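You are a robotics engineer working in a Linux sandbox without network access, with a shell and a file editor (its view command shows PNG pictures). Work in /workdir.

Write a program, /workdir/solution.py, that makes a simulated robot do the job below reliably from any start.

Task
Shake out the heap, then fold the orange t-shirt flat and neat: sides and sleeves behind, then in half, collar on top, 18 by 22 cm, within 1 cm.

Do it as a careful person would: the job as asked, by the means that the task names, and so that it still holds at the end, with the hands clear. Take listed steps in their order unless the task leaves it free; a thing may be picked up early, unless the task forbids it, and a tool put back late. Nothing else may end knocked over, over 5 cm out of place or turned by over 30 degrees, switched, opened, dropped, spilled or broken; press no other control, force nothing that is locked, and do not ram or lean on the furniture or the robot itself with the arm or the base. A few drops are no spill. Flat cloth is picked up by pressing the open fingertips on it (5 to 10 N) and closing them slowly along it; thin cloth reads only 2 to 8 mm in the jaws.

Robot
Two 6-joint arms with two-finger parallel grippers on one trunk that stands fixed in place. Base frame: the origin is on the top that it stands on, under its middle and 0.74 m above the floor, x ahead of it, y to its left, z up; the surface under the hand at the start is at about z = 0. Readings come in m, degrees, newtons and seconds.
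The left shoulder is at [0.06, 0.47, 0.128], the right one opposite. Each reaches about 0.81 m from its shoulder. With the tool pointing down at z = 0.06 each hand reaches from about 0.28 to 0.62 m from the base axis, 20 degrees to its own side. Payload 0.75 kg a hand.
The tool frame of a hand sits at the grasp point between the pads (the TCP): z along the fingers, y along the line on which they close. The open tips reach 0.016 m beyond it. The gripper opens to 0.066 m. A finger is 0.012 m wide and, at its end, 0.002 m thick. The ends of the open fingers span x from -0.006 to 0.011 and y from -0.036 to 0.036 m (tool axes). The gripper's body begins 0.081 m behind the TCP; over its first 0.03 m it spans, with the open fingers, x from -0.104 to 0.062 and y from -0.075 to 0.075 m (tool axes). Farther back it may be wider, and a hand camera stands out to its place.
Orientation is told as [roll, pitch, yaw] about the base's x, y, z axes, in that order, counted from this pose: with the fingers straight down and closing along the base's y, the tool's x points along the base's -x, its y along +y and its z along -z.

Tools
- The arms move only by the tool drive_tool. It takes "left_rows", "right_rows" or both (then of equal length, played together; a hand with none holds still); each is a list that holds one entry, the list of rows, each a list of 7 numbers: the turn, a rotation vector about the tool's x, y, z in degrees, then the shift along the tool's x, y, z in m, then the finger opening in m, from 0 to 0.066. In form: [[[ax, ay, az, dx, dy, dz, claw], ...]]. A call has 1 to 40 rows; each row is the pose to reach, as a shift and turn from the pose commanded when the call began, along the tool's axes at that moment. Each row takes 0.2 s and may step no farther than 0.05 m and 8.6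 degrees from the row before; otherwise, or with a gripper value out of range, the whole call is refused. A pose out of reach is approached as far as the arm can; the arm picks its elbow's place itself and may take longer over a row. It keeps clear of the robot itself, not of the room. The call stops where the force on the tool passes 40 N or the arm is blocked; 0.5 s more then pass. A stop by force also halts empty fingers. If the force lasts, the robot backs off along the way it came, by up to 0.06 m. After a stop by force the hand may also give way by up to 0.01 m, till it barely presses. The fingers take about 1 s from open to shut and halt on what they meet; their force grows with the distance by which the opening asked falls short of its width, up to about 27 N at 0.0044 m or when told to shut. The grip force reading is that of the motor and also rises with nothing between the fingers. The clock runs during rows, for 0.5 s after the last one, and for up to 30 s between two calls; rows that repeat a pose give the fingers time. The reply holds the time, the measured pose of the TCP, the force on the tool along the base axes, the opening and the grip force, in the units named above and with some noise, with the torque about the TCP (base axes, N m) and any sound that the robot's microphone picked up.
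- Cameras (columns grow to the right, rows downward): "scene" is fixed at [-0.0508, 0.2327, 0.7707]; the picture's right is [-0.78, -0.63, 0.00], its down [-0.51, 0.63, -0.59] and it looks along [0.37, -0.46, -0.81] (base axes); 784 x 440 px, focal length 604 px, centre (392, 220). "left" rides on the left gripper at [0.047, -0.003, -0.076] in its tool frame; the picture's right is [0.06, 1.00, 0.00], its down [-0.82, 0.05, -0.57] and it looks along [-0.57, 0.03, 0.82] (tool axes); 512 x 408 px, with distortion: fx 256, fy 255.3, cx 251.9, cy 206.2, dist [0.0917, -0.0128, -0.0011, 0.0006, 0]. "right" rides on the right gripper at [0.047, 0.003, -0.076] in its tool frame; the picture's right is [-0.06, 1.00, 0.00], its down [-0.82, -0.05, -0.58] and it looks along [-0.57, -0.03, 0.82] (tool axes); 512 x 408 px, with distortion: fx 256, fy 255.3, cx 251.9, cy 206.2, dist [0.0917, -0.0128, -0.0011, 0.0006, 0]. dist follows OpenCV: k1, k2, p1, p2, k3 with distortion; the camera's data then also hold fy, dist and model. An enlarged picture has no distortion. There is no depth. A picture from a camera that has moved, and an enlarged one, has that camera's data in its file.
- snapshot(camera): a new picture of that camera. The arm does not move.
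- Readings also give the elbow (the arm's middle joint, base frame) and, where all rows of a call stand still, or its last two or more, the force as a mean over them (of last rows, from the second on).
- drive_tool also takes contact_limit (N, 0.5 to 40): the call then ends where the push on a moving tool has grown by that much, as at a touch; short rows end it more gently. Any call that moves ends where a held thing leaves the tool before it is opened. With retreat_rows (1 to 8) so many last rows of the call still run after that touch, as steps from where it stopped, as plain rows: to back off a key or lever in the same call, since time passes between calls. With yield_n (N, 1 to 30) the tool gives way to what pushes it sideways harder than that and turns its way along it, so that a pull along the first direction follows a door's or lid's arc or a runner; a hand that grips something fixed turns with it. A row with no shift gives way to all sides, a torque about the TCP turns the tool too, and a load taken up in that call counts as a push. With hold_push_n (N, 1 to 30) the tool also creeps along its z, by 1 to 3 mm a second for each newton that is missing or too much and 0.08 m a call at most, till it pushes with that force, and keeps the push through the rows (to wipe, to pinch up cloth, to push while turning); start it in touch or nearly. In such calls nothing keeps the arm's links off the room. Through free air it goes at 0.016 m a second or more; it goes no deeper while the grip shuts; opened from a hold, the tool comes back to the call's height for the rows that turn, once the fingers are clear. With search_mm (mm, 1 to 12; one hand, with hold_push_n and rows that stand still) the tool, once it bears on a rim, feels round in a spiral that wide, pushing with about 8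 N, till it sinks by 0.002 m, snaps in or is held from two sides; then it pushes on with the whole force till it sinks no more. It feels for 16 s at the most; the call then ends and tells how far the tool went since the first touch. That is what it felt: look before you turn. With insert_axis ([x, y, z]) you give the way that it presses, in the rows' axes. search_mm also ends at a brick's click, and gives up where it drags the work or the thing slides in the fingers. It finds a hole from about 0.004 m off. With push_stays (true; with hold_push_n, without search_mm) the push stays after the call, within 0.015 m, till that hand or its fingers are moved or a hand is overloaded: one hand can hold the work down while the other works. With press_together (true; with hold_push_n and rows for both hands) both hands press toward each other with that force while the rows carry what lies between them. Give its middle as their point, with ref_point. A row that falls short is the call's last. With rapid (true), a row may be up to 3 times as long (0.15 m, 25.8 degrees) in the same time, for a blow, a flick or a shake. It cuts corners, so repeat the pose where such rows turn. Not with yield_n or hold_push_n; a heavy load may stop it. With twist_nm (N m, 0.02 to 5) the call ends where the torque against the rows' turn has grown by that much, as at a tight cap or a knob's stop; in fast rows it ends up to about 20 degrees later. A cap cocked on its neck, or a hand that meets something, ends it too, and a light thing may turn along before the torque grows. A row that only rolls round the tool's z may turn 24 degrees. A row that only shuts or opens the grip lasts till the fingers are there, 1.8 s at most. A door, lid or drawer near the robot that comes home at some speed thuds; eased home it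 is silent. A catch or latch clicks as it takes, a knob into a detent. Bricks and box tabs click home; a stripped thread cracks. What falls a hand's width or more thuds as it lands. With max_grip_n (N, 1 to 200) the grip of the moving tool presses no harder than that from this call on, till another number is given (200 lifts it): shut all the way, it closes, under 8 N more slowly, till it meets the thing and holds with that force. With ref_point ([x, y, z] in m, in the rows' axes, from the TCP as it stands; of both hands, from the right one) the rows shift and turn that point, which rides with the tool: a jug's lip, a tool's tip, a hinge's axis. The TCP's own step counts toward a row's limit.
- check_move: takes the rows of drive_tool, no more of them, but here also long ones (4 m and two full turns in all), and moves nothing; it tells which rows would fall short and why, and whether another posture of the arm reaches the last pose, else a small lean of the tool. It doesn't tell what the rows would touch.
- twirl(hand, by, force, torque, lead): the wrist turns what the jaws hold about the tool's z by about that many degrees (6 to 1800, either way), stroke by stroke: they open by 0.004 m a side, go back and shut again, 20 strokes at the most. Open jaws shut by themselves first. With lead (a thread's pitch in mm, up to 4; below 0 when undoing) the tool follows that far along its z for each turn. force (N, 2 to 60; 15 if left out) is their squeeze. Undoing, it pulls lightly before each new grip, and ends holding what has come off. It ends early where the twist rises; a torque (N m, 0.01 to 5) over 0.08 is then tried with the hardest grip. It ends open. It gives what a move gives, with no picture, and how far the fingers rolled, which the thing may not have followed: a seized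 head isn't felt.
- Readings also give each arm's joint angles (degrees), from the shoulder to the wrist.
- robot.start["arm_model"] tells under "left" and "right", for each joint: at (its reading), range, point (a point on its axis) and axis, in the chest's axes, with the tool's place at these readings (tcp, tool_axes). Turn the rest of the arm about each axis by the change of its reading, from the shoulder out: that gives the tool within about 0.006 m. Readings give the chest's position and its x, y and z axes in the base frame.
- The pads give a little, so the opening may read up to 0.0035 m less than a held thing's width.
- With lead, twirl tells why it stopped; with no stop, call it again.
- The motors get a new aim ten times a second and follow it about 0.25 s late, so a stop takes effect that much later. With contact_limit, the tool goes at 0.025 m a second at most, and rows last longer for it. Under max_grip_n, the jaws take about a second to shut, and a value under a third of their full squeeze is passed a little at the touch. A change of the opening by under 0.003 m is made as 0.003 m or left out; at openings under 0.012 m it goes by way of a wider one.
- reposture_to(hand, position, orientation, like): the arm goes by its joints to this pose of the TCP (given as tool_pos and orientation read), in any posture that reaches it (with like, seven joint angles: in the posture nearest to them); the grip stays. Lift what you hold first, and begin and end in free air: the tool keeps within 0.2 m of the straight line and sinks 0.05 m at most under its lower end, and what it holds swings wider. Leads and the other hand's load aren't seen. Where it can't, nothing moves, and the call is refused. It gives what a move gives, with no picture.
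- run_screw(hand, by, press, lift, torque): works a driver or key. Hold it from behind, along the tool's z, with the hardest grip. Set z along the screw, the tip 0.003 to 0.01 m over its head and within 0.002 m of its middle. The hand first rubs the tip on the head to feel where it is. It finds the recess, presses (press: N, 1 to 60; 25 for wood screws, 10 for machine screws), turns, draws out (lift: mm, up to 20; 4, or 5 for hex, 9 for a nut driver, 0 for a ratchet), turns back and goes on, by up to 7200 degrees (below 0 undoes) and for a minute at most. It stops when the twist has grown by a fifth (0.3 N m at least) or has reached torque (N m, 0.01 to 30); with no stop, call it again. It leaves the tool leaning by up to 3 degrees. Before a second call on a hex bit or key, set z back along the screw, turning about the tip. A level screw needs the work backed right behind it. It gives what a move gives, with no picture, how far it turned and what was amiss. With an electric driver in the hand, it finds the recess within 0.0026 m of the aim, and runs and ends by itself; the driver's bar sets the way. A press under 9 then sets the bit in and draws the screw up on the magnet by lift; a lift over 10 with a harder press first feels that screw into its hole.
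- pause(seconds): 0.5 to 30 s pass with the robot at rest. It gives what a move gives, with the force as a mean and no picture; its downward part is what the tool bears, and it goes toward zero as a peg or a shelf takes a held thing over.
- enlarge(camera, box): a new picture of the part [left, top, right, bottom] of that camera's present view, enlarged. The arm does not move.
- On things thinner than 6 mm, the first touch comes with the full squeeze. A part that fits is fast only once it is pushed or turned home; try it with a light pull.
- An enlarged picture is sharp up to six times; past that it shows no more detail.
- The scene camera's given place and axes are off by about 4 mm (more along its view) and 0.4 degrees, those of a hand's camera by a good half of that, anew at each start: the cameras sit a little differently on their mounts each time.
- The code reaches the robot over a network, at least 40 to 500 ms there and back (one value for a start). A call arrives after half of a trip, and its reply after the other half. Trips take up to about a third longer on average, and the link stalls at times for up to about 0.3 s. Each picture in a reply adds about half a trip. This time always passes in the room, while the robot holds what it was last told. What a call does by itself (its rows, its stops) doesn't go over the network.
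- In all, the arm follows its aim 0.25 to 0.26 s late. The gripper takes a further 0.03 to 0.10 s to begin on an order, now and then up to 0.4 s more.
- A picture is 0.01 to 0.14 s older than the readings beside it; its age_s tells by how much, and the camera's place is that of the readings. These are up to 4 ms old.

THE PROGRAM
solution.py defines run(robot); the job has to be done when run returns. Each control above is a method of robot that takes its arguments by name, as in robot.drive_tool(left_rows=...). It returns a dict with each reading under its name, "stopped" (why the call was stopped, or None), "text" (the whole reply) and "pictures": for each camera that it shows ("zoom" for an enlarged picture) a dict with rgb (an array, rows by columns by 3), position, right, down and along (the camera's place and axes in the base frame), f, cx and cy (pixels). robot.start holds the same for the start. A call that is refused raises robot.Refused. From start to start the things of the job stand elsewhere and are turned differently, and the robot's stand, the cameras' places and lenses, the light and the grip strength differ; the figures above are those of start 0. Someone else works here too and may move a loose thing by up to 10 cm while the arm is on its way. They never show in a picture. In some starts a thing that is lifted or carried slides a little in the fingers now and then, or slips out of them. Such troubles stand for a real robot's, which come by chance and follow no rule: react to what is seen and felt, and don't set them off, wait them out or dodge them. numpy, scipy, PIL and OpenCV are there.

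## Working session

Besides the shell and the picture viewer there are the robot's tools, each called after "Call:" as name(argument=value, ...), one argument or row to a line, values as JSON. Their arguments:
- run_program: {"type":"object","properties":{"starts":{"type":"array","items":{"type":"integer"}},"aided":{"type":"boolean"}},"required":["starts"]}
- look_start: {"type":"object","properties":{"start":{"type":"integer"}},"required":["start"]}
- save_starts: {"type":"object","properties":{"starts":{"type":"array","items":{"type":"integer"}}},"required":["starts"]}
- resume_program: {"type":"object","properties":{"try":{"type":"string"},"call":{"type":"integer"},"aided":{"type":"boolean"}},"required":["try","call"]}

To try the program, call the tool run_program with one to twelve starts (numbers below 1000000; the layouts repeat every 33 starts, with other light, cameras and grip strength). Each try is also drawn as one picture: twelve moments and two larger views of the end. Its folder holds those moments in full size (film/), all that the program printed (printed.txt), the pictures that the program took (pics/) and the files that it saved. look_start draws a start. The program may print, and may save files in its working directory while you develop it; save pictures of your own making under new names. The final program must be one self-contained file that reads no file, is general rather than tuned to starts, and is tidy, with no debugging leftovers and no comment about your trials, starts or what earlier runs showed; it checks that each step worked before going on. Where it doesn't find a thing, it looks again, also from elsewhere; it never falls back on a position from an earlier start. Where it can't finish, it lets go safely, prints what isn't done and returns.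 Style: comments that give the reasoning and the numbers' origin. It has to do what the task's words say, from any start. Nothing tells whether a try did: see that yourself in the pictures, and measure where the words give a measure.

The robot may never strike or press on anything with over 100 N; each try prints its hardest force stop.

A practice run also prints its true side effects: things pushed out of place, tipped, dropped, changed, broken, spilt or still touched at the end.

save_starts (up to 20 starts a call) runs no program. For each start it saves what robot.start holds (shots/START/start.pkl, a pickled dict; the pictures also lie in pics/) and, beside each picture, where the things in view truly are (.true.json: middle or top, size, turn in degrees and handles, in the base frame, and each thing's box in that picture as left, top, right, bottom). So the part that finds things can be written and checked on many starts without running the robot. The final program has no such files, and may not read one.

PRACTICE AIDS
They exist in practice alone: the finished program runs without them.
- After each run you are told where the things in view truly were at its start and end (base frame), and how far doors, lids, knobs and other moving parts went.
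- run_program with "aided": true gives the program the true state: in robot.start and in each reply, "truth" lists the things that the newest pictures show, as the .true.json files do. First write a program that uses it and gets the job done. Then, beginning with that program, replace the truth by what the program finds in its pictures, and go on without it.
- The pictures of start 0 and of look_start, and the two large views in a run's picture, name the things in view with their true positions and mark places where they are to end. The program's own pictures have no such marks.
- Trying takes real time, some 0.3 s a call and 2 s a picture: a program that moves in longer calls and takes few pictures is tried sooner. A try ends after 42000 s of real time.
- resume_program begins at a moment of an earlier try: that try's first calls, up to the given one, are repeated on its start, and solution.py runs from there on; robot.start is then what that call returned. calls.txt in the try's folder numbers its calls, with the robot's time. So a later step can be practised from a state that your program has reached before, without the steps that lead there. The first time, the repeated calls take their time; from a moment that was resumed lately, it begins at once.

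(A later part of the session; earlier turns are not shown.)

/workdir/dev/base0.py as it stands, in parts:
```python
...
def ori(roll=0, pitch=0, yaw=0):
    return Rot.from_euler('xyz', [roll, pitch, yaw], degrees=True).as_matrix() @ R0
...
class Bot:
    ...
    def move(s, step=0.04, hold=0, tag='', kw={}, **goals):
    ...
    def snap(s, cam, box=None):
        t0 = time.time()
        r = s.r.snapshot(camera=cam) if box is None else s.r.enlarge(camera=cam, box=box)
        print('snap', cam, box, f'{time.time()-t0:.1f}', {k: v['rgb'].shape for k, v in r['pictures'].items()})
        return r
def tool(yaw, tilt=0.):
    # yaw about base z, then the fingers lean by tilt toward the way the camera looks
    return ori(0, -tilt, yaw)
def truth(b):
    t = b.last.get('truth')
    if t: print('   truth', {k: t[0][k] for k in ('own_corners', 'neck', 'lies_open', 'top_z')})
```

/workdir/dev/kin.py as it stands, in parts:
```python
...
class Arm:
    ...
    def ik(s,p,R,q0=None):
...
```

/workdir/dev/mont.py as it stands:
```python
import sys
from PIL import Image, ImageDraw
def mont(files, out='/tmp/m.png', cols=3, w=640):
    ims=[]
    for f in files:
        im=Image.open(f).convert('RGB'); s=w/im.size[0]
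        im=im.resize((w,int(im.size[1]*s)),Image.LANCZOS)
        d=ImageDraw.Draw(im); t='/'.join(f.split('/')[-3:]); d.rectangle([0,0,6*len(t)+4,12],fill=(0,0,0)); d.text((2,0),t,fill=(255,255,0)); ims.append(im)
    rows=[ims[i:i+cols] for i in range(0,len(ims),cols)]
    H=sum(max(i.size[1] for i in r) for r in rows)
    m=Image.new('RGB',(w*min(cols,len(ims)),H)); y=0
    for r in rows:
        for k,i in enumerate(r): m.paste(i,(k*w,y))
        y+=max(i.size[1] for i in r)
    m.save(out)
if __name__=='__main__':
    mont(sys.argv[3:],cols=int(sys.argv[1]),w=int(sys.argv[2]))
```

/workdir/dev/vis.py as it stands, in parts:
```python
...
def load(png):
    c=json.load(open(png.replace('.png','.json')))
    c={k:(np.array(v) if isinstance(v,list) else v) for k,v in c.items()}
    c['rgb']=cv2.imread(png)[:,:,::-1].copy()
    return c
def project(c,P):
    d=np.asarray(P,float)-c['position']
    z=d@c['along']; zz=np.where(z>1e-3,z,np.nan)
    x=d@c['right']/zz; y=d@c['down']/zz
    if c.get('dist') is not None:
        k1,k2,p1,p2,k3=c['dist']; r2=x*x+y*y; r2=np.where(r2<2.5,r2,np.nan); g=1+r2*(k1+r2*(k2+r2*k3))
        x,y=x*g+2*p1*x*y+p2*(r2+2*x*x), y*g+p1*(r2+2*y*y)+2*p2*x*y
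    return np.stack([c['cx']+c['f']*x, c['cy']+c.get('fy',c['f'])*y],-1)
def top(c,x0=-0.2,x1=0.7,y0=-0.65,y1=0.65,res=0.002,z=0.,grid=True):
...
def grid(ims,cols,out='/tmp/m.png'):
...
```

```bash
cd /workdir; cat runs/007_start0/replies.txt | head -60; cat runs/007_start0/calls.txt | tail -5; ls runs/007_start0/pics runs/007_start0/film;  python3 dev/mont.py 2 784 runs/006_start0/pics/017_scene.png $(ls runs/007_start0/pics/*scene.png | tail -2) runs/006_start0/film/11*
```

```text
--- 
time: 19.9
left_tool_pos: [0.3003, 0.2534, 0.4676]
left_orientation: [-0.8, -50.8, -89.3]
left_force: [6.0, -5.3, 5.6]
left_wrist_torque: [0.08, -0.02, 0.22]
left_width: 0.0033
left_finger_force: 27.4
left_joint angles: [14.3, -12.1, 0.0, 69.8, 49.8, 100.3, -55.9]
left_elbow: [0.0562, 0.471, 0.434]
right_tool_pos: [0.2957, -0.2483, 0.4721]
right_orientation: [0.8, -50.0, 89.7]
right_force: [5.4, 4.7, 8.2]
right_wrist_torque: [-0.01, 0.02, -0.16]
right_width: 0.0044
right_finger_force: 2.8
right_joint angles: [16.1, -11.6, 0.0, 67.9, 48.8, 100.8, -54.1]
right_elbow: [0.0578, -0.471, 0.4339]
left joints allow a turn about the tool's z of: [110.0, -230.0]
right joints allow a turn about the tool's z of: [230.0, -120.0]
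chest position: [0.0001, -0.0001, 0.1279]
chest axes: [[1.0, 0.0, 0.0], [0.0, 1.0, 0.0], [0.0, 0.0, 1.0]]
--- 
time: 21.7
left_tool_pos: [0.3344, 0.2676, 0.4402]
left_orientation: [0.1, -50.6, -89.7]
left_force: [-1.2, 1.0, -0.1]
left_wrist_torque: [-0.06, 0.04, -0.11]
left_width: 0.0033
left_finger_force: 27.2
left_joint angles: [10.0, -9.6, 0.0, 73.2, 50.3, 99.1, -63.2]
left_elbow: [0.069, 0.468, 0.434]
right_tool_pos: [0.3318, -0.2654, 0.4447]
right_orientation: [-0.4, -50.1, 90.5]
right_force: [1.5, -0.1, 1.3]
right_wrist_torque: [-0.05, 0.0, -0.02]
right_width: 0.0
right_finger_force: 21.2
right_joint angles: [10.7, -9.2, 0.0, 71.5, 49.9, 99.9, -62.5]
right_elbow: [0.0711, -0.468, 0.434]
left joints allow a turn about the tool's z of: [110.0, -230.0]
right joints allow a turn about the tool's z of: [230.0, -110.0]
chest position: [0.0001, -0.0001, 0.1279]
chest axes: [[1.0, 0.0, 0.0], [0.0, 1.0, 0.0], [0.0, 0.0, 1.0]]
stopped in row 4 (right hand): the held thing left the tool; the commanded pose is now the measured one
14 18.9 s drive_tool
15 19.9 s drive_tool
16 19.9 s snapshot
17 21.7 s drive_tool
18 21.7 s snapshot
runs/007_start0/film:
00_0s.png
01_5s.png
02_5s.png
03_14s.png
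04_14s.png
05_20s.png
06_20s.png
07_20s.png
08_20s.png
09_22s.png
10_22s.png
11_22s.png

runs/007_start0/pics:
020_scene.json
020_scene.png
022_scene.json
022_scene.png
```

View /tmp/m.png

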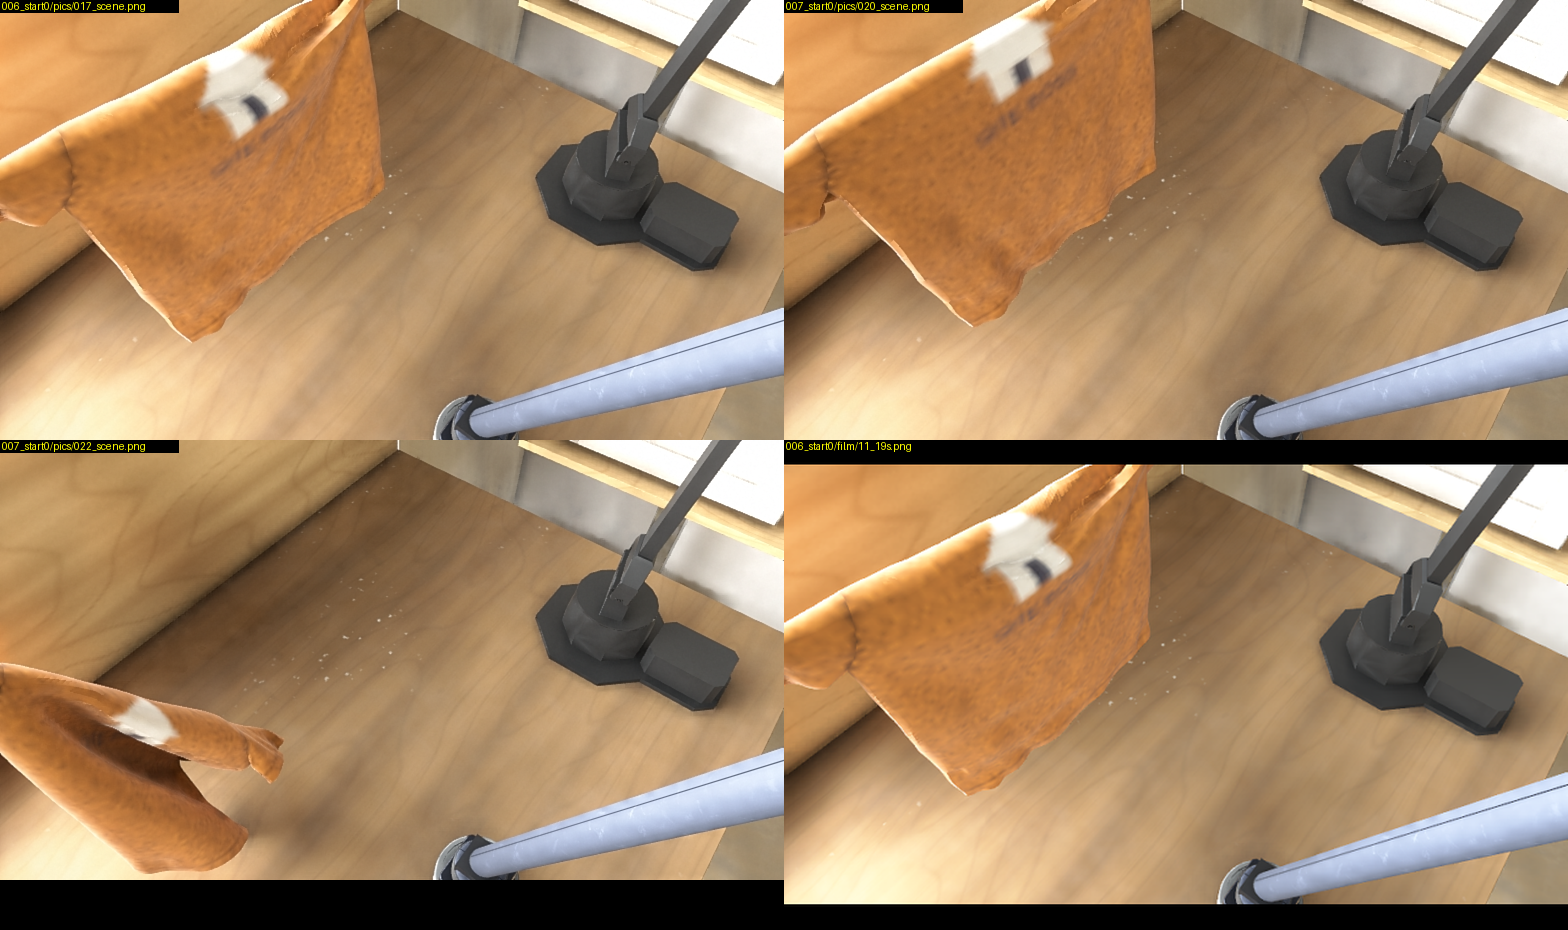

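```bash
cd /workdir; cat dev/base0.py > solution.py; cat >> solution.py <<'EOF'
def run(robot):
    b = Bot(robot)
    b.cmd = {'left': (np.array([0.3, 0.25, 0.48]), tool(-90, 50)), 'right': (np.array([0.3, -0.25, 0.48]), tool(90, 50))}
    def both(x, y, z, t, w=None, **k):
        b.move(left=([x, y, z], tool(-90, t), w), right=([x, -y, z], tool(90, t), w), **k); truth(b)
    both(0.50, 0.24, 0.32, 30)
    b.snap('scene')
    both(0.42, 0.24, 0.20, 20)
    both(0.22, 0.24, 0.04, 15)
    b.snap('scene')
    both(0.22, 0.24, 0.04, 15, 0.05, hold=2)
    both(0.22, 0.30, 0.2, 15, 0.066)
    b.snap('scene')
    b.move(left=([0.3, 0.1, 0.40], ori(-20, 20, 0)), right=([0.3, -0.15, 0.40], ori(20, 20, 0)))
    b.snap('left'); b.snap('right'); r = b.snap('scene'); print(r['truth'])
    b.move(left=([0.3, 0.1, 0.41], ori(-20, 20, 0)), right=([0.3, -0.15, 0.41], ori(20, 20, 0)))
EOF
```

```text
(no output)
```

Call:
resume_program(
  try="007_start0",
  call=15,
  aided=true,
)

```text
start 0: the program ran to its end; ended at 33 s after 13 calls; force stops 0; side effects: none; picture: runs/008_start0/film.png
truly, at the start (base frame, m): orange t-shirt middle [0.208, -0.078, 0.032], its own corners (two of the hem, then the upper outer ends) [[0.128, -0.077, 0.001], [0.201, -0.074, 0.001], [0.249, -0.18, 0.001], [0.159, 0.003, 0.001]], the middle of its top edge [0.29, -0.107, 0.005], 21% lying open
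truly, at the end (base frame, m): orange t-shirt middle [0.29, -0.02, 0.007], its own corners (two of the hem, then the upper outer ends) [[0.47, 0.13, 0.005], [0.47, -0.16, 0.002], [0.251, -0.246, 0.012], [0.207, 0.202, 0.011]], the middle of its top edge [0.309, -0.009, 0.006], 66% lying open
[[0.473, 0.133, 0.002], [0.467, -0.154, 0.002], [0.234, -0.236, 0.014], [0.221, 0.236, 0.022]], 'neck': [0.308, 0.008, 0.007], 'lies_open': 0.62, 'top_z': 0.033}
snap scene None 1.8 {'scene': (440, 784, 3)}
[] t=27.2 real=19.4 stopped=None pics=[]
    left [0.2193, 0.2413, 0.028] [0.3, -15.4, -90.1] F [4.4, -2.2, -2.5] w 0.0503 0.0 cmd [0.22 0.24 0.04] q [48.0, -6.6, 0.0, 141.7, 17.9, 34.5, -56.0]
    right [0.2172, -0.2424, 0.0309] [-0.6, -14.9, 90.1] F [4.3, 3.0, -1.6] w 0.0503 0.1 cmd [ 0.22 -0.24  0.04] q [48.6, -7.5, 0.0, 141.7, 16.3, 35.3, -53.9]
   truth {'own_corners': [[0.47, 0.13, 0.005], [0.47, -0.16, 0.002], [0.256, -0.239, 0.013], [0.207, 0.202, 0.011]], 'neck': [0.309, -0.009, 0.006], 'lies_open': 0.66, 'top_z': 0.027}
[] t=28.8 real=10.8 stopped=None pics=[]
    left [0.2131, 0.3022, 0.1835] [-0.8, -15.6, -89.6] F [-0.6, -1.5, -4.0] w 0.0659 0.0 cmd [0.22 0.3  0.2 ] q [36.3, -31.2, 0.0, 128.8, 13.5, 74.0, -56.3]
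    right [0.2115, -0.3053, 0.1902] [0.6, -14.7, 89.7] F [-1.2, -0.1, -2.4] w 0.0659 0.0 cmd [ 0.22 -0.3   0.2 ] q [36.7, -31.7, 0.0, 127.7, 12.4, 76.0, -55.3]
   truth {'own_corners': [[0.47, 0.13, 0.005], [0.47, -0.16, 0.002], [0.251, -0.246, 0.012], [0.207, 0.202, 0.011]], 'neck': [0.309, -0.009, 0.006], 'lies_open': 0.66, 'top_z': 0.027}
snap scene None 0.9 {'scene': (440, 784, 3)}
[] t=32.1 real=4.3 stopped=None pics=[]
    left [0.2966, 0.1082, 0.3888] [-20.9, 19.3, -1.0] F [-5.8, 6.5, -5.8] w 0.0659 0.1 cmd [0.3 0.1 0.4] q [44.2, 28.8, 0.0, 18.8, 35.4, 125.5, 69.6]
    right [0.293, -0.1516, 0.3923] [19.8, 19.7, 0.5] F [-8.6, -6.6, -9.0] w 0.0659 0.0 cmd [ 0.3  -0.15  0.4 ] q [40.2, 16.3, 0.0, 39.1, 33.0, 121.6, 61.6]
snap left None 0.8 {'left': (408, 512, 3)}
snap right None 0.8 {'right': (408, 512, 3)}
snap scene None 1.0 {'scene': (440, 784, 3)}
[{'name': 'orange t-shirt', 'centre': [0.29, -0.02, 0.007], 'corners': [[0.213, -0.249, 0.002], [0.477, -0.166, 0.009], [0.47, 0.13, 0.005], [0.203, 0.225, 0.007]], 'top_z': 0.027, 'own_corners': [[0.47, 0.13, 0.005], [0.47, -0.16, 0.002], [0.251, -0.246, 0.012], [0.207, 0.202, 0.011]], 'lies_open': 0.66, 'neck': [0.309, -0.009, 0.006]}]
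[] t=33.2 real=1.3 stopped=None pics=[]
    left [0.2963, 0.1081, 0.3891] [-20.8, 19.5, -0.8] F [-5.0, 4.5, -6.3] w 0.0659 0.0 cmd [0.3  0.1  0.41] q [44.2, 29.3, 0.0, 17.8, 35.8, 126.0, 70.2]
    right [0.2942, -0.1514, 0.4027] [19.7, 19.7, -0.1] F [-7.7, -7.0, -9.7] w 0.0659 0.1 cmd [ 0.3  -0.15  0.41] q [40.2, 19.4, 0.0, 31.7, 34.5, 125.1, 64.8]
```

```bash
cd /workdir; ls runs/008_start0/pics/*.png; python3 -c "
import sys,glob; sys.path.insert(0,'dev')
from vis import *
fs=sorted(glob.glob('runs/008_start0/pics/*.png'))
ims=[load(f)['rgb'] for f in fs if 'left' in f or 'right' in f]+[load(fs[-1])['rgb']]
ims+=[top(load(f),0,0.65,-0.4,0.4,0.0013) for f in fs[-3:]]
grid(ims,3)
"
```

```text
runs/008_start0/pics/022_scene.png
runs/008_start0/pics/025_scene.png
runs/008_start0/pics/028_scene.png
runs/008_start0/pics/030_left.png
runs/008_start0/pics/031_right.png
runs/008_start0/pics/032_scene.png
```

View /tmp/m.png

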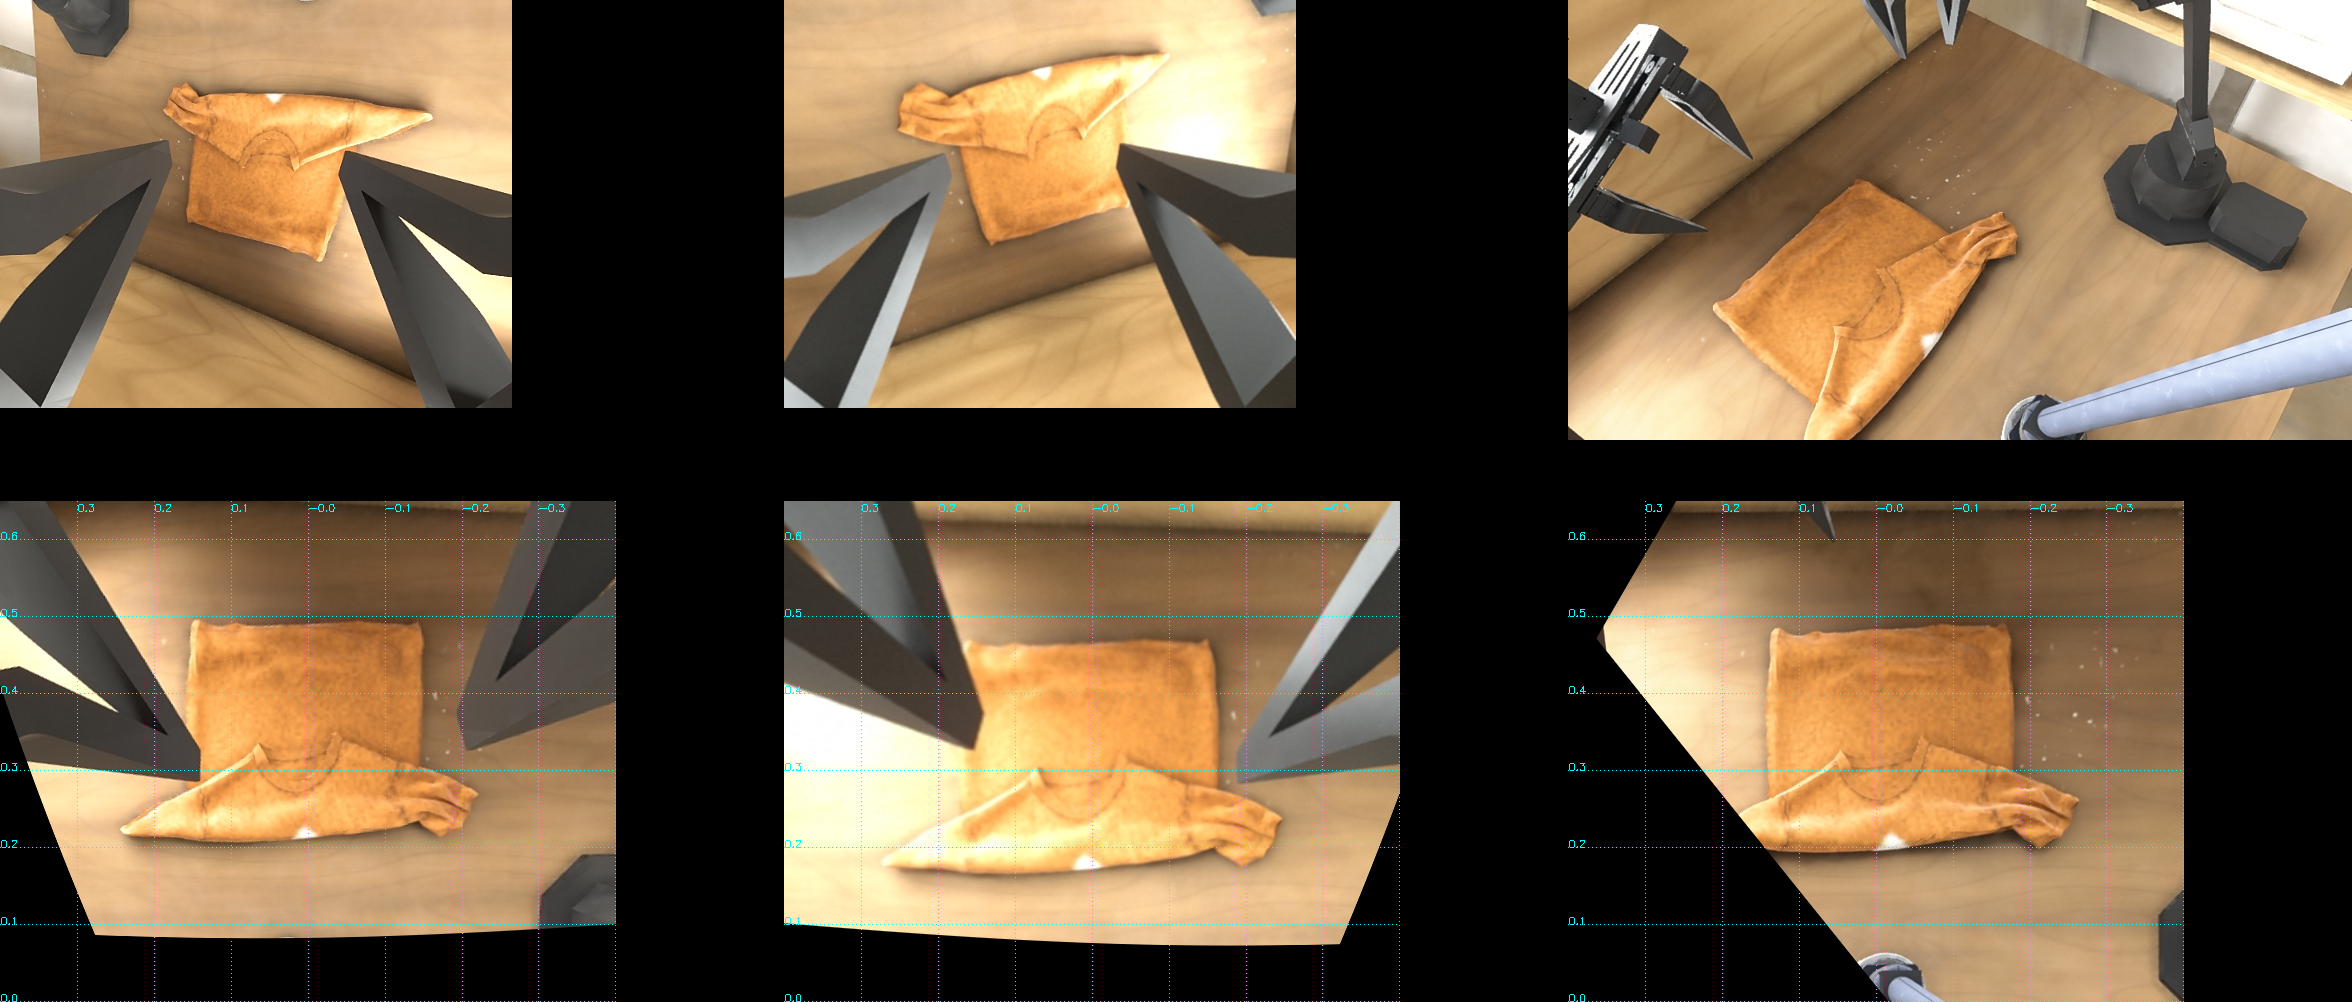

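```bash
cd /workdir; tail -3 runs/008_start0/calls.txt; cat dev/base0.py dev/kin.py > solution.py; cat >> solution.py <<'EOF'
def run(robot):
    b = Bot(robot)
    rng = np.random.default_rng(0)
    data = []
    arms = {h: Arm(pickle.load(open('/workdir/shots/0/start.pkl','rb')), h) for h in ('left','right')}
    def grab(cam, box=None):
        r = b.snap(cam, box); p = r['pictures']['zoom' if box else cam]
        data.append(dict(cam=cam, pic=p, read={k: v for k, v in b.last.items() if k not in ('pictures',)}, box=box))
    park = {'left': ([0.2, 0.42, 0.3], ori()), 'right': ([0.2, -0.42, 0.3], ori())}
    b.move(**park)
    grab('scene'); grab('scene', [100, 150, 500, 440]); grab('scene', [300, 100, 600, 300])
    for h, sg in (('left', 1), ('right', -1)):
        n = 0
        while n < 22:
            p = np.array([rng.uniform(0.2, 0.45), sg*rng.uniform(-0.05, 0.25), rng.uniform(0.08, 0.36)])
            yaw = rng.uniform(-100, 30)*sg
            R = Rot.from_euler('xy', [rng.uniform(-25, 10)*sg, rng.uniform(-15, 15)], degrees=True).as_matrix() @ ori(0, rng.uniform(0, 15), yaw)
            q, e = arms[h].ik(p, R)
            if e > 1e-3 or q[4] > 122 or q[2] < 15: continue
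            # the free part of the picture has to fall on the shirt
            d = R @ np.array([-0.3, 0, 0.95]); hit = p + R@[0.047,0,-0.076]; hit = hit - d*hit[2]/d[2]
            if not (0.25 < hit[0] < 0.43 and abs(hit[1]) < 0.13): continue
            b.move(hold=1, **{h: (p, R)}); grab(h); n += 1
        b.move(**{h: park[h]})
    pickle.dump(data, open('calib.pkl', 'wb'))
EOF
```

```text
26 32.2 s snapshot
27 32.4 s snapshot
28 33.2 s drive_tool
```

Call:
resume_program(
  try="008_start0",
  call=28,
)

```text
start 0: the program ran to its end; ended at 141 s after 94 calls; force stops 0; side effects: none; picture: runs/009_start0/film.png
truly, at the start (base frame, m): orange t-shirt middle [0.208, -0.078, 0.032], its own corners (two of the hem, then the upper outer ends) [[0.128, -0.077, 0.001], [0.201, -0.074, 0.001], [0.249, -0.18, 0.001], [0.159, 0.003, 0.001]], the middle of its top edge [0.29, -0.107, 0.005], 21% lying open
truly, at the end (base frame, m): orange t-shirt middle [0.29, -0.02, 0.007], its own corners (two of the hem, then the upper outer ends) [[0.47, 0.13, 0.005], [0.47, -0.16, 0.002], [0.251, -0.246, 0.012], [0.207, 0.202, 0.011]], the middle of its top edge [0.309, -0.009, 0.006], 66% lying open
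08] [15.3, -4.4, 3.4] F [3.5, 5.0, 2.4] w 0.0659 0.0 cmd [ 0.3128 -0.1904  0.3135] q [43.7, -3.2, 0.0, 79.9, 8.9, 90.1, 40.7]
snap right None 0.7 {'right': (408, 512, 3)}
[] t=130.4 real=2.9 stopped=None pics=[]
    left [0.1979, 0.4222, 0.2973] [-0.7, 0.2, 0.1] F [1.2, -1.4, 1.2] w 0.0659 0.1 cmd [0.2  0.42 0.3 ] q [18.2, -38.1, 0.0, 109.4, 0.7, 108.7, 18.5]
    right [0.4063, -0.1028, 0.1005] [12.1, 3.6, 42.8] F [-9.1, -7.9, -1.6] w 0.0659 0.1 cmd [ 0.4105 -0.1015  0.1039] q [42.0, 34.6, 0.0, 64.2, 12.0, 85.1, -2.0]
snap right None 0.9 {'right': (408, 512, 3)}
[] t=132.7 real=2.7 stopped=None pics=[]
    left [0.1979, 0.4222, 0.2973] [-0.7, 0.2, 0.1] F [0.8, -1.0, 0.8] w 0.0659 0.1 cmd [0.2  0.42 0.3 ] q [18.2, -38.1, 0.0, 109.4, 0.7, 108.7, 18.5]
    right [0.2872, -0.1768, 0.2911] [15.0, -7.1, 28.5] F [4.0, 4.5, 1.6] w 0.0659 0.0 cmd [ 0.2841 -0.1793  0.2938] q [45.7, -4.7, 0.0, 85.0, 12.2, 88.6, 17.1]
snap right None 0.7 {'right': (408, 512, 3)}
[] t=134.8 real=2.6 stopped=None pics=[]
    left [0.1979, 0.4222, 0.2973] [-0.7, 0.2, 0.1] F [0.2, -1.6, 0.4] w 0.0659 0.0 cmd [0.2  0.42 0.3 ] q [18.2, -38.1, 0.0, 109.4, 0.7, 108.7, 18.5]
    right [0.3153, -0.1259, 0.0915] [13.6, -12.4, 55.4] F [1.5, 1.6, 3.2] w 0.0659 0.0 cmd [ 0.3141 -0.1298  0.0879] q [46.3, 11.9, 0.0, 103.3, 18.6, 56.1, -19.8]
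snap right None 0.9 {'right': (408, 512, 3)}
[] t=137.1 real=3.0 stopped=None pics=[]
    left [0.1978, 0.4222, 0.2973] [-0.7, 0.2, 0.1] F [0.7, -1.2, -0.5] w 0.0659 0.0 cmd [0.2  0.42 0.3 ] q [18.1, -38.2, 0.0, 109.4, 0.7, 108.7, 18.4]
    right [0.3675, -0.1606, 0.2698] [21.6, 0.5, 5.5] F [-7.0, -4.5, -5.0] w 0.0659 0.1 cmd [ 0.3701 -0.1619  0.2706] q [36.8, 7.3, 0.0, 75.6, 18.7, 86.2, 31.8]
snap right None 0.8 {'right': (408, 512, 3)}
[] t=138.5 real=2.3 stopped=None pics=[]
    left [0.1978, 0.4223, 0.2973] [-0.7, 0.2, 0.1] F [1.2, -0.4, 0.9] w 0.0659 0.0 cmd [0.2  0.42 0.3 ] q [18.1, -38.2, 0.0, 109.4, 0.7, 108.7, 18.4]
    right [0.2917, -0.1181, 0.2156] [23.0, 3.1, 17.3] F [6.2, 6.2, 2.2] w 0.0659 0.1 cmd [ 0.2892 -0.1205  0.221 ] q [46.6, 5.1, 0.0, 89.1, 22.0, 77.6, 26.7]
snap right None 1.0 {'right': (408, 512, 3)}
[] t=141.1 real=3.7 stopped=None pics=[]
    left [0.1978, 0.4223, 0.2973] [-0.7, 0.2, 0.1] F [0.3, -0.7, -0.2] w 0.0659 0.0 cmd [0.2  0.42 0.3 ] q [18.1, -38.2, 0.0, 109.4, 0.7, 108.7, 18.4]
    right [0.1999, -0.4173, 0.3005] [0.8, 0.0, 0.1] F [1.7, 1.0, 2.4] w 0.0659 0.0 cmd [ 0.2  -0.42  0.3 ] q [19.5, -37.4, 0.0, 108.4, 0.8, 108.7, 19.7]
```

```bash
cd /workdir; python3 -c "
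import sys,glob; sys.path.insert(0,'dev')
from vis import *
D=pickle.load(open('runs/009_start0/calib.pkl','rb'))
print(len(D))
grid([cv2.resize(d['pic']['rgb'],(256,204)) for d in D],8)
"
```

```text
47
```

View /tmp/m.png

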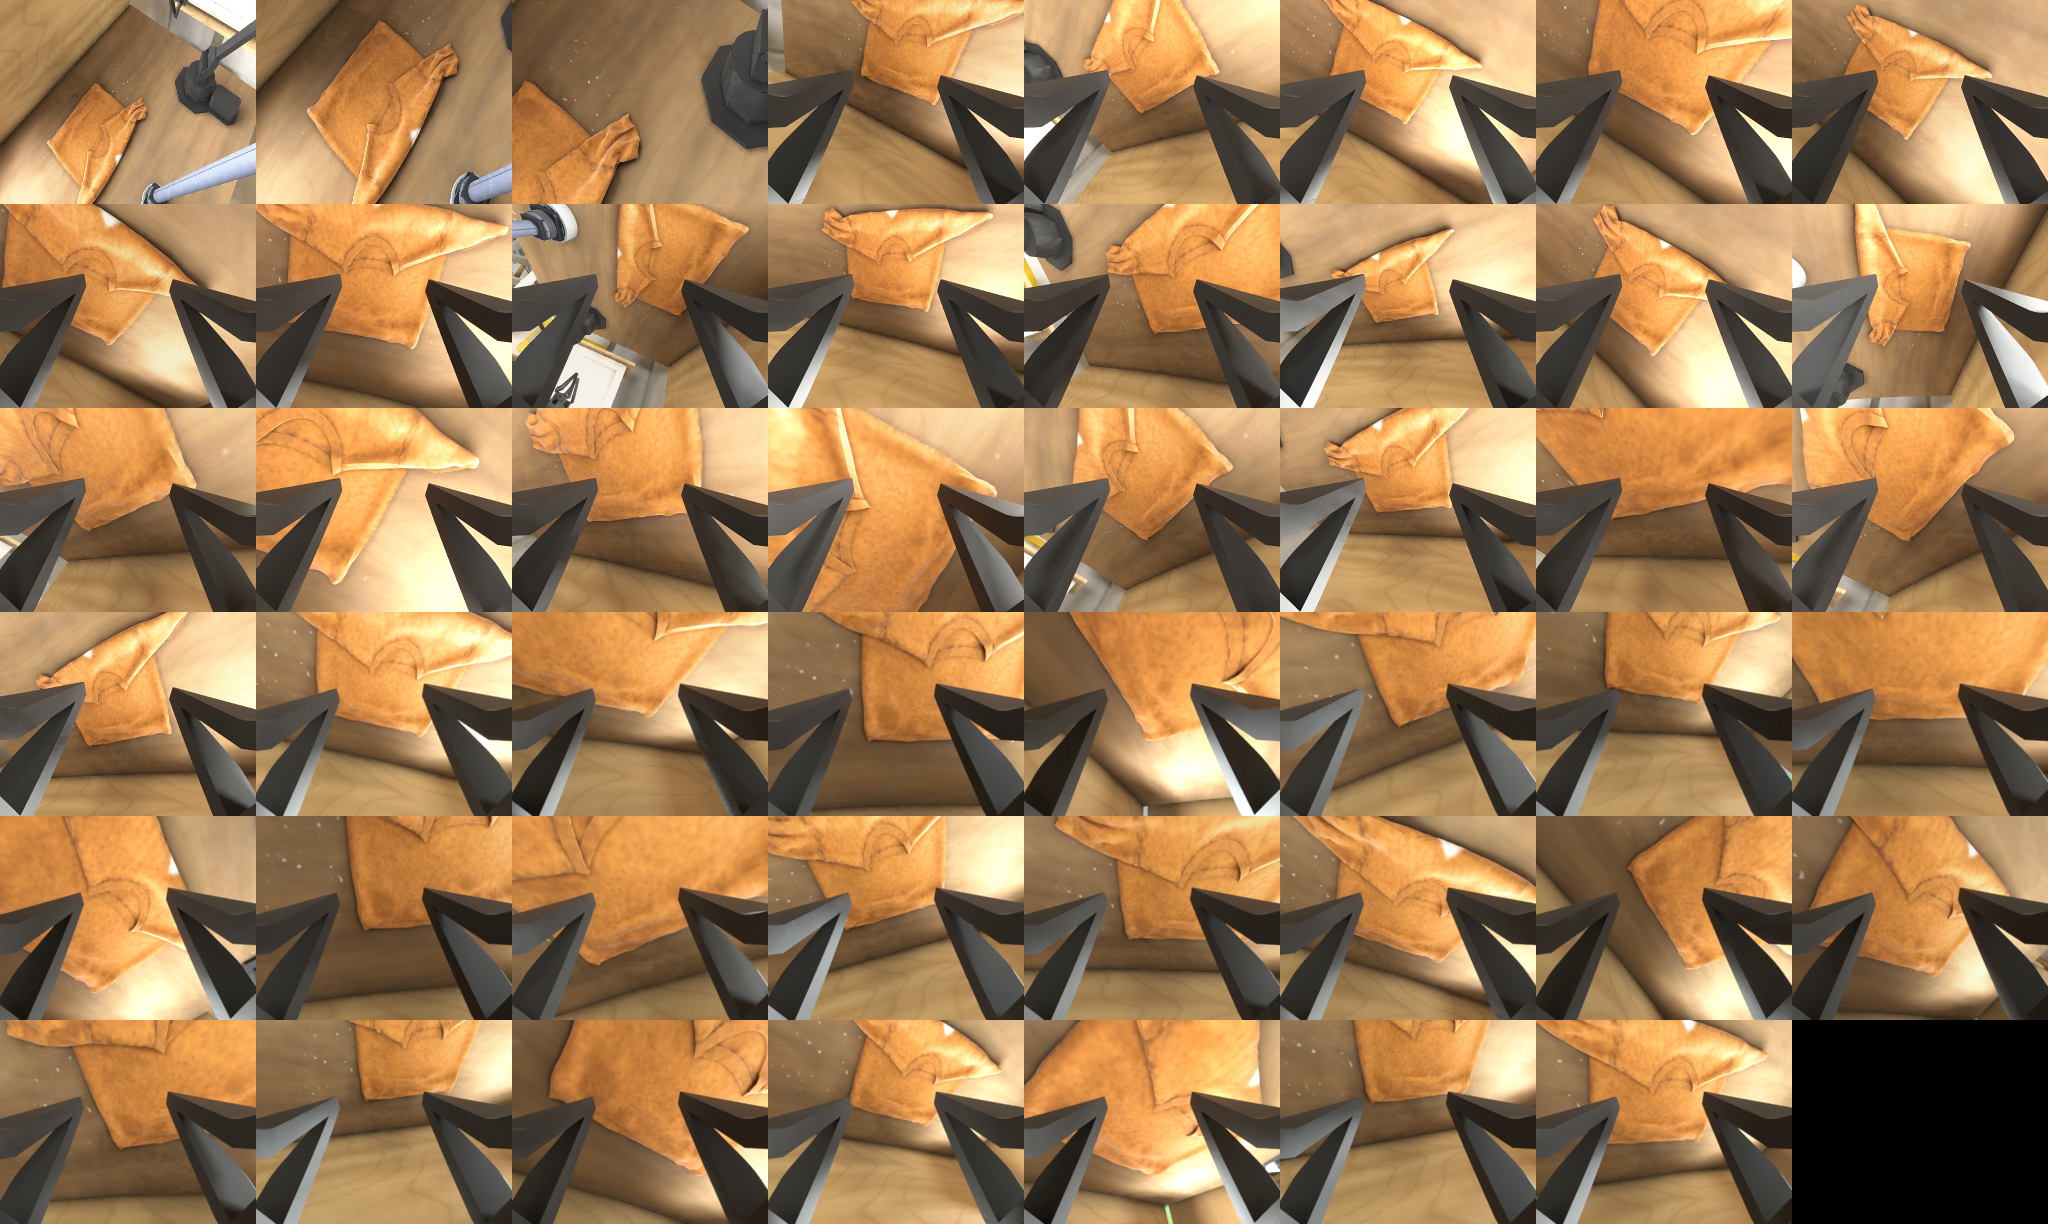

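```bash
cd /workdir; cat > dev/ba0.py <<'EOF'
import sys; sys.path.insert(0,'/workdir/dev')
from vis import *
from scipy.spatial.transform import Rotation as Rot
from scipy.optimize import least_squares
from scipy.sparse import lil_matrix
np.set_printoptions(precision=2,suppress=True,linewidth=170)
D=pickle.load(open('/workdir/runs/009_start0/calib.pkl','rb'))[1:]
D=[D[0]]+D[2:]
res=0.001; X1=0.6; Y1=0.35
xs=np.arange(X1,0.1,-res); ys=np.arange(Y1,-0.35,-res)
X,Y=np.meshgrid(xs,ys,indexing='ij'); ZP=0.005
P=np.stack([X,Y,np.full_like(X,ZP)],-1)
def moved(c,v):
    R=Rot.from_rotvec(v[:3]).as_matrix(); c=dict(c)
    for k in('right','down','along'): c[k]=R@c[k]
    c['position']=c['position']+v[3:]; return c
def feat(c,hand):
    rgb=c['rgb'].astype(np.float32); ok=np.ones(rgb.shape[:2],np.float32)
    sat=(rgb[...,0]-rgb[...,2])/(rgb[...,0]+5)
    ok=(cv2.GaussianBlur(sat,(0,0),1)>0.2).astype(np.uint8); ok=cv2.morphologyEx(ok,cv2.MORPH_CLOSE,np.ones((9,9))); ok=cv2.erode(ok,np.ones((7,7)))
    uv=np.nan_to_num(project(c,P),nan=-100).astype(np.float32)-0.5
    g=cv2.remap(np.log(rgb[...,1]+10),uv[...,0],uv[...,1],cv2.INTER_LINEAR,borderMode=cv2.BORDER_REPLICATE)
    m=cv2.remap(ok,uv[...,0],uv[...,1],cv2.INTER_NEAREST).astype(np.float32); m=cv2.erode(m,np.ones((5,5)))
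    B=lambda a,s: cv2.GaussianBlur(a*m,(0,0),s)/(cv2.GaussianBlur(m,(0,0),s)+1e-4)
    f=B(g,1.5)-B(g,5); f=f/np.sqrt(B(f*f,8)+0.006**2)
    return f*m,m
def match(fa,ma,fb,mb,half,win,step,thr):
    out=[]
    for r in range(half+win,fa.shape[0]-half-win,step):
        for c in range(half+win,fa.shape[1]-half-win,step):
            if ma[r-half:r+half+1,c-half:c+half+1].mean()<0.95 or mb[r-half:r+half+1,c-half:c+half+1].mean()<0.7: continue
            s=cv2.matchTemplate(fb[r-half-win:r+half+win+1,c-half-win:c+half+win+1],fa[r-half:r+half+1,c-half:c+half+1],cv2.TM_CCORR_NORMED)
            s=np.nan_to_num(s); i,j=np.unravel_index(s.argmax(),s.shape)
            if s[i,j]<thr or not(0<i<2*win and 0<j<2*win): continue
            di=0.5*(s[i-1,j]-s[i+1,j])/(s[i-1,j]-2*s[i,j]+s[i+1,j]); dj=0.5*(s[i,j-1]-s[i,j+1])/(s[i,j-1]-2*s[i,j]+s[i,j+1])
            out.append((r,c,r+i+di-win,c+j+dj-win,s[i,j]))
    return np.array(out).reshape(-1,5)
W=lambda r,c: np.stack([X1-r*res,Y1-c*res,0*r+ZP],-1)
cams=[d['pic'] for d in D]; V=np.zeros((len(D),6))
f0,m0=feat(cams[0],False)
for k in range(1,len(D)):
    for half,win in((22,40),(22,10)):
        c=moved(cams[k],V[k]); f,m=feat(c,True)
        M=match(f,m,f0,m0,half,win,15,0.35)
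        if len(M)<6: print(k,'few'); continue
        d=M[:,2:4]-M[:,:2]; cnt=(np.linalg.norm(d[:,None]-d[None],axis=2)<6).sum(1); keep=np.linalg.norm(d-d[cnt.argmax()],axis=1)<12
        M=M[keep]; uv=project(c,W(M[:,0],M[:,1])); Pw=W(M[:,2],M[:,3])
        r=least_squares(lambda v: np.r_[(project(moved(cams[k],v),Pw)-uv).ravel()/2,v[:3]/0.05,v[3:]/0.008],V[k],loss='soft_l1')
        V[k]=r.x
    print(k,len(M),np.degrees(V[k,:3]),V[k,3:]*1000)
F=[feat(moved(c,v),True) for c,v in zip(cams,V)]
obs=[];pts=[]
for a in list(range(0,len(D),4)):
    tr={}
    for b in range(len(D)):
        if a==b: continue
        for r,c,r2,c2,s in match(*F[a],*F[b],13,7,30,0.6): tr.setdefault((r,c),[]).append((b,r2,c2))
    for (r,c),l in tr.items():
        if len(l)<4: continue
        for b,r2,c2 in l+[(a,r,c)]:
            obs.append((b,len(pts),*project(moved(cams[b],V[b]),W(np.array(r2),np.array(c2)))))
        pts.append(W(np.array(r),np.array(c)))
obs=np.array(obs); pts=np.array(pts); print(len(obs),len(pts))
pickle.dump((obs,pts,V),open('/tmp/ba.pkl','wb'))
EOF
time python3 dev/ba0.py
```

```text
1 422 [-2.1   1.58  2.21] [-2.65 -6.36 11.54]
2 419 [-2.37 -0.27  3.71] [-16.54  -7.47  11.33]
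3 580 [-3.98  3.61  2.28] [8.09 9.89 6.27]
4 339 [-3.69  3.62  4.5 ] [12.33  3.56  8.95]
5 427 [-2.25  0.79  4.51] [-4.6  -9.5   8.33]
6 442 [-1.91  4.45  5.04] [10.04 -2.41  5.15]
7 422 [-4.34  1.74  2.86] [ 5.7  13.22  4.11]
8 445 [-4.27  2.52  2.17] [-1.09  9.46 -0.7 ]
9 633 [-4.43  2.9   1.32] [ 5.21 14.26  2.19]
10 379 [-3.6   2.35  2.62] [3.11 9.   5.48]
11 634 [-3.13  4.2   2.02] [1.47 2.49 5.54]
12 358 [-2.17  1.38  4.32] [-3.4  -6.76 -0.91]
13 683 [-4.    3.54  1.82] [ 4.69 10.83 -5.72]
14 114 [-3.3   0.91  6.02] [1.55 0.2  3.43]
15 164 [-4.29  1.51  6.11] [9.07 5.95 4.96]
16 219 [-1.36  2.09  5.87] [ 5.16 -6.44 15.83]
17 201 [-3.87  3.44  5.18] [ 4.85  7.59 -3.21]
18 393 [-3.67  0.64  4.09] [-8.27  2.62  4.61]
19 584 [-4.02  4.08  3.2 ] [1.86 2.96 2.8 ]
20 149 [-4.53  3.89  4.61] [10.74  6.38  5.98]
21 311 [-2.26  1.76  4.46] [-1.19 -1.78  6.02]
22 479 [-3.15  1.82  3.56] [-4.36 -1.36  2.44]
23 449 [-2.25 -2.67  0.95] [ 4.73  5.06 -4.21]
24 277 [-1.53 -2.49  2.4 ] [ 6.02  0.94 -3.52]
25 286 [-2.86 -2.33  1.28] [ 2.12  6.36 -3.93]
26 198 [-0.76 -0.38  2.66] [14.03 -1.36 -2.27]
27 278 [-2.46 -2.17  2.59] [ 6.1   2.99 -4.44]
28 414 [-1.99 -1.51  1.75] [ 9.1  -0.41 -6.91]
29 145 [-2.16 -2.66  1.71] [ 3.4   5.31 -2.5 ]
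30 304 [-0.61 -1.17  3.31] [13.82 -4.14 -4.98]
31 232 [-2.85 -1.36  1.37] [ 5.61  6.79 -1.99]
32 140 [-1.56 -4.28  2.12] [ 0.54  3.22 -8.31]
33 427 [-1.39 -1.98  1.19] [ 7.8  -1.39 -4.84]
34 318 [-2.48 -2.81  2.18] [ 7.21  3.29 -5.64]
35 343 [-1.61 -2.16  2.3 ] [10.86  0.54 -1.51]
36 362 [-1.16 -2.39  1.17] [ 2.99  0.04 -6.15]
37 355 [-1.04 -1.    3.35] [13.42 -3.22 -7.54]
38 205 [-3.11 -1.94  1.62] [ 6.46  8.9  -1.92]
39 440 [-1.53 -2.4   1.44] [ 6.31 -4.52 -8.75]
40 154 [-3.39  0.37  1.89] [14.57  5.76 -0.08]
41 499 [-2.17 -2.56  1.59] [  7.4    0.15 -10.03]
42 212 [-2.39  0.74  3.17] [13.04  0.76  3.14]
43 380 [-1.84 -1.41  1.84] [ 8.68 -1.62 -6.3 ]
44 435 [-1.69 -2.65  2.7 ] [  6.88  -2.02 -10.91]
27099 1298
real	0m34.455s
user	0m33.145s
sys	0m1.643s
```

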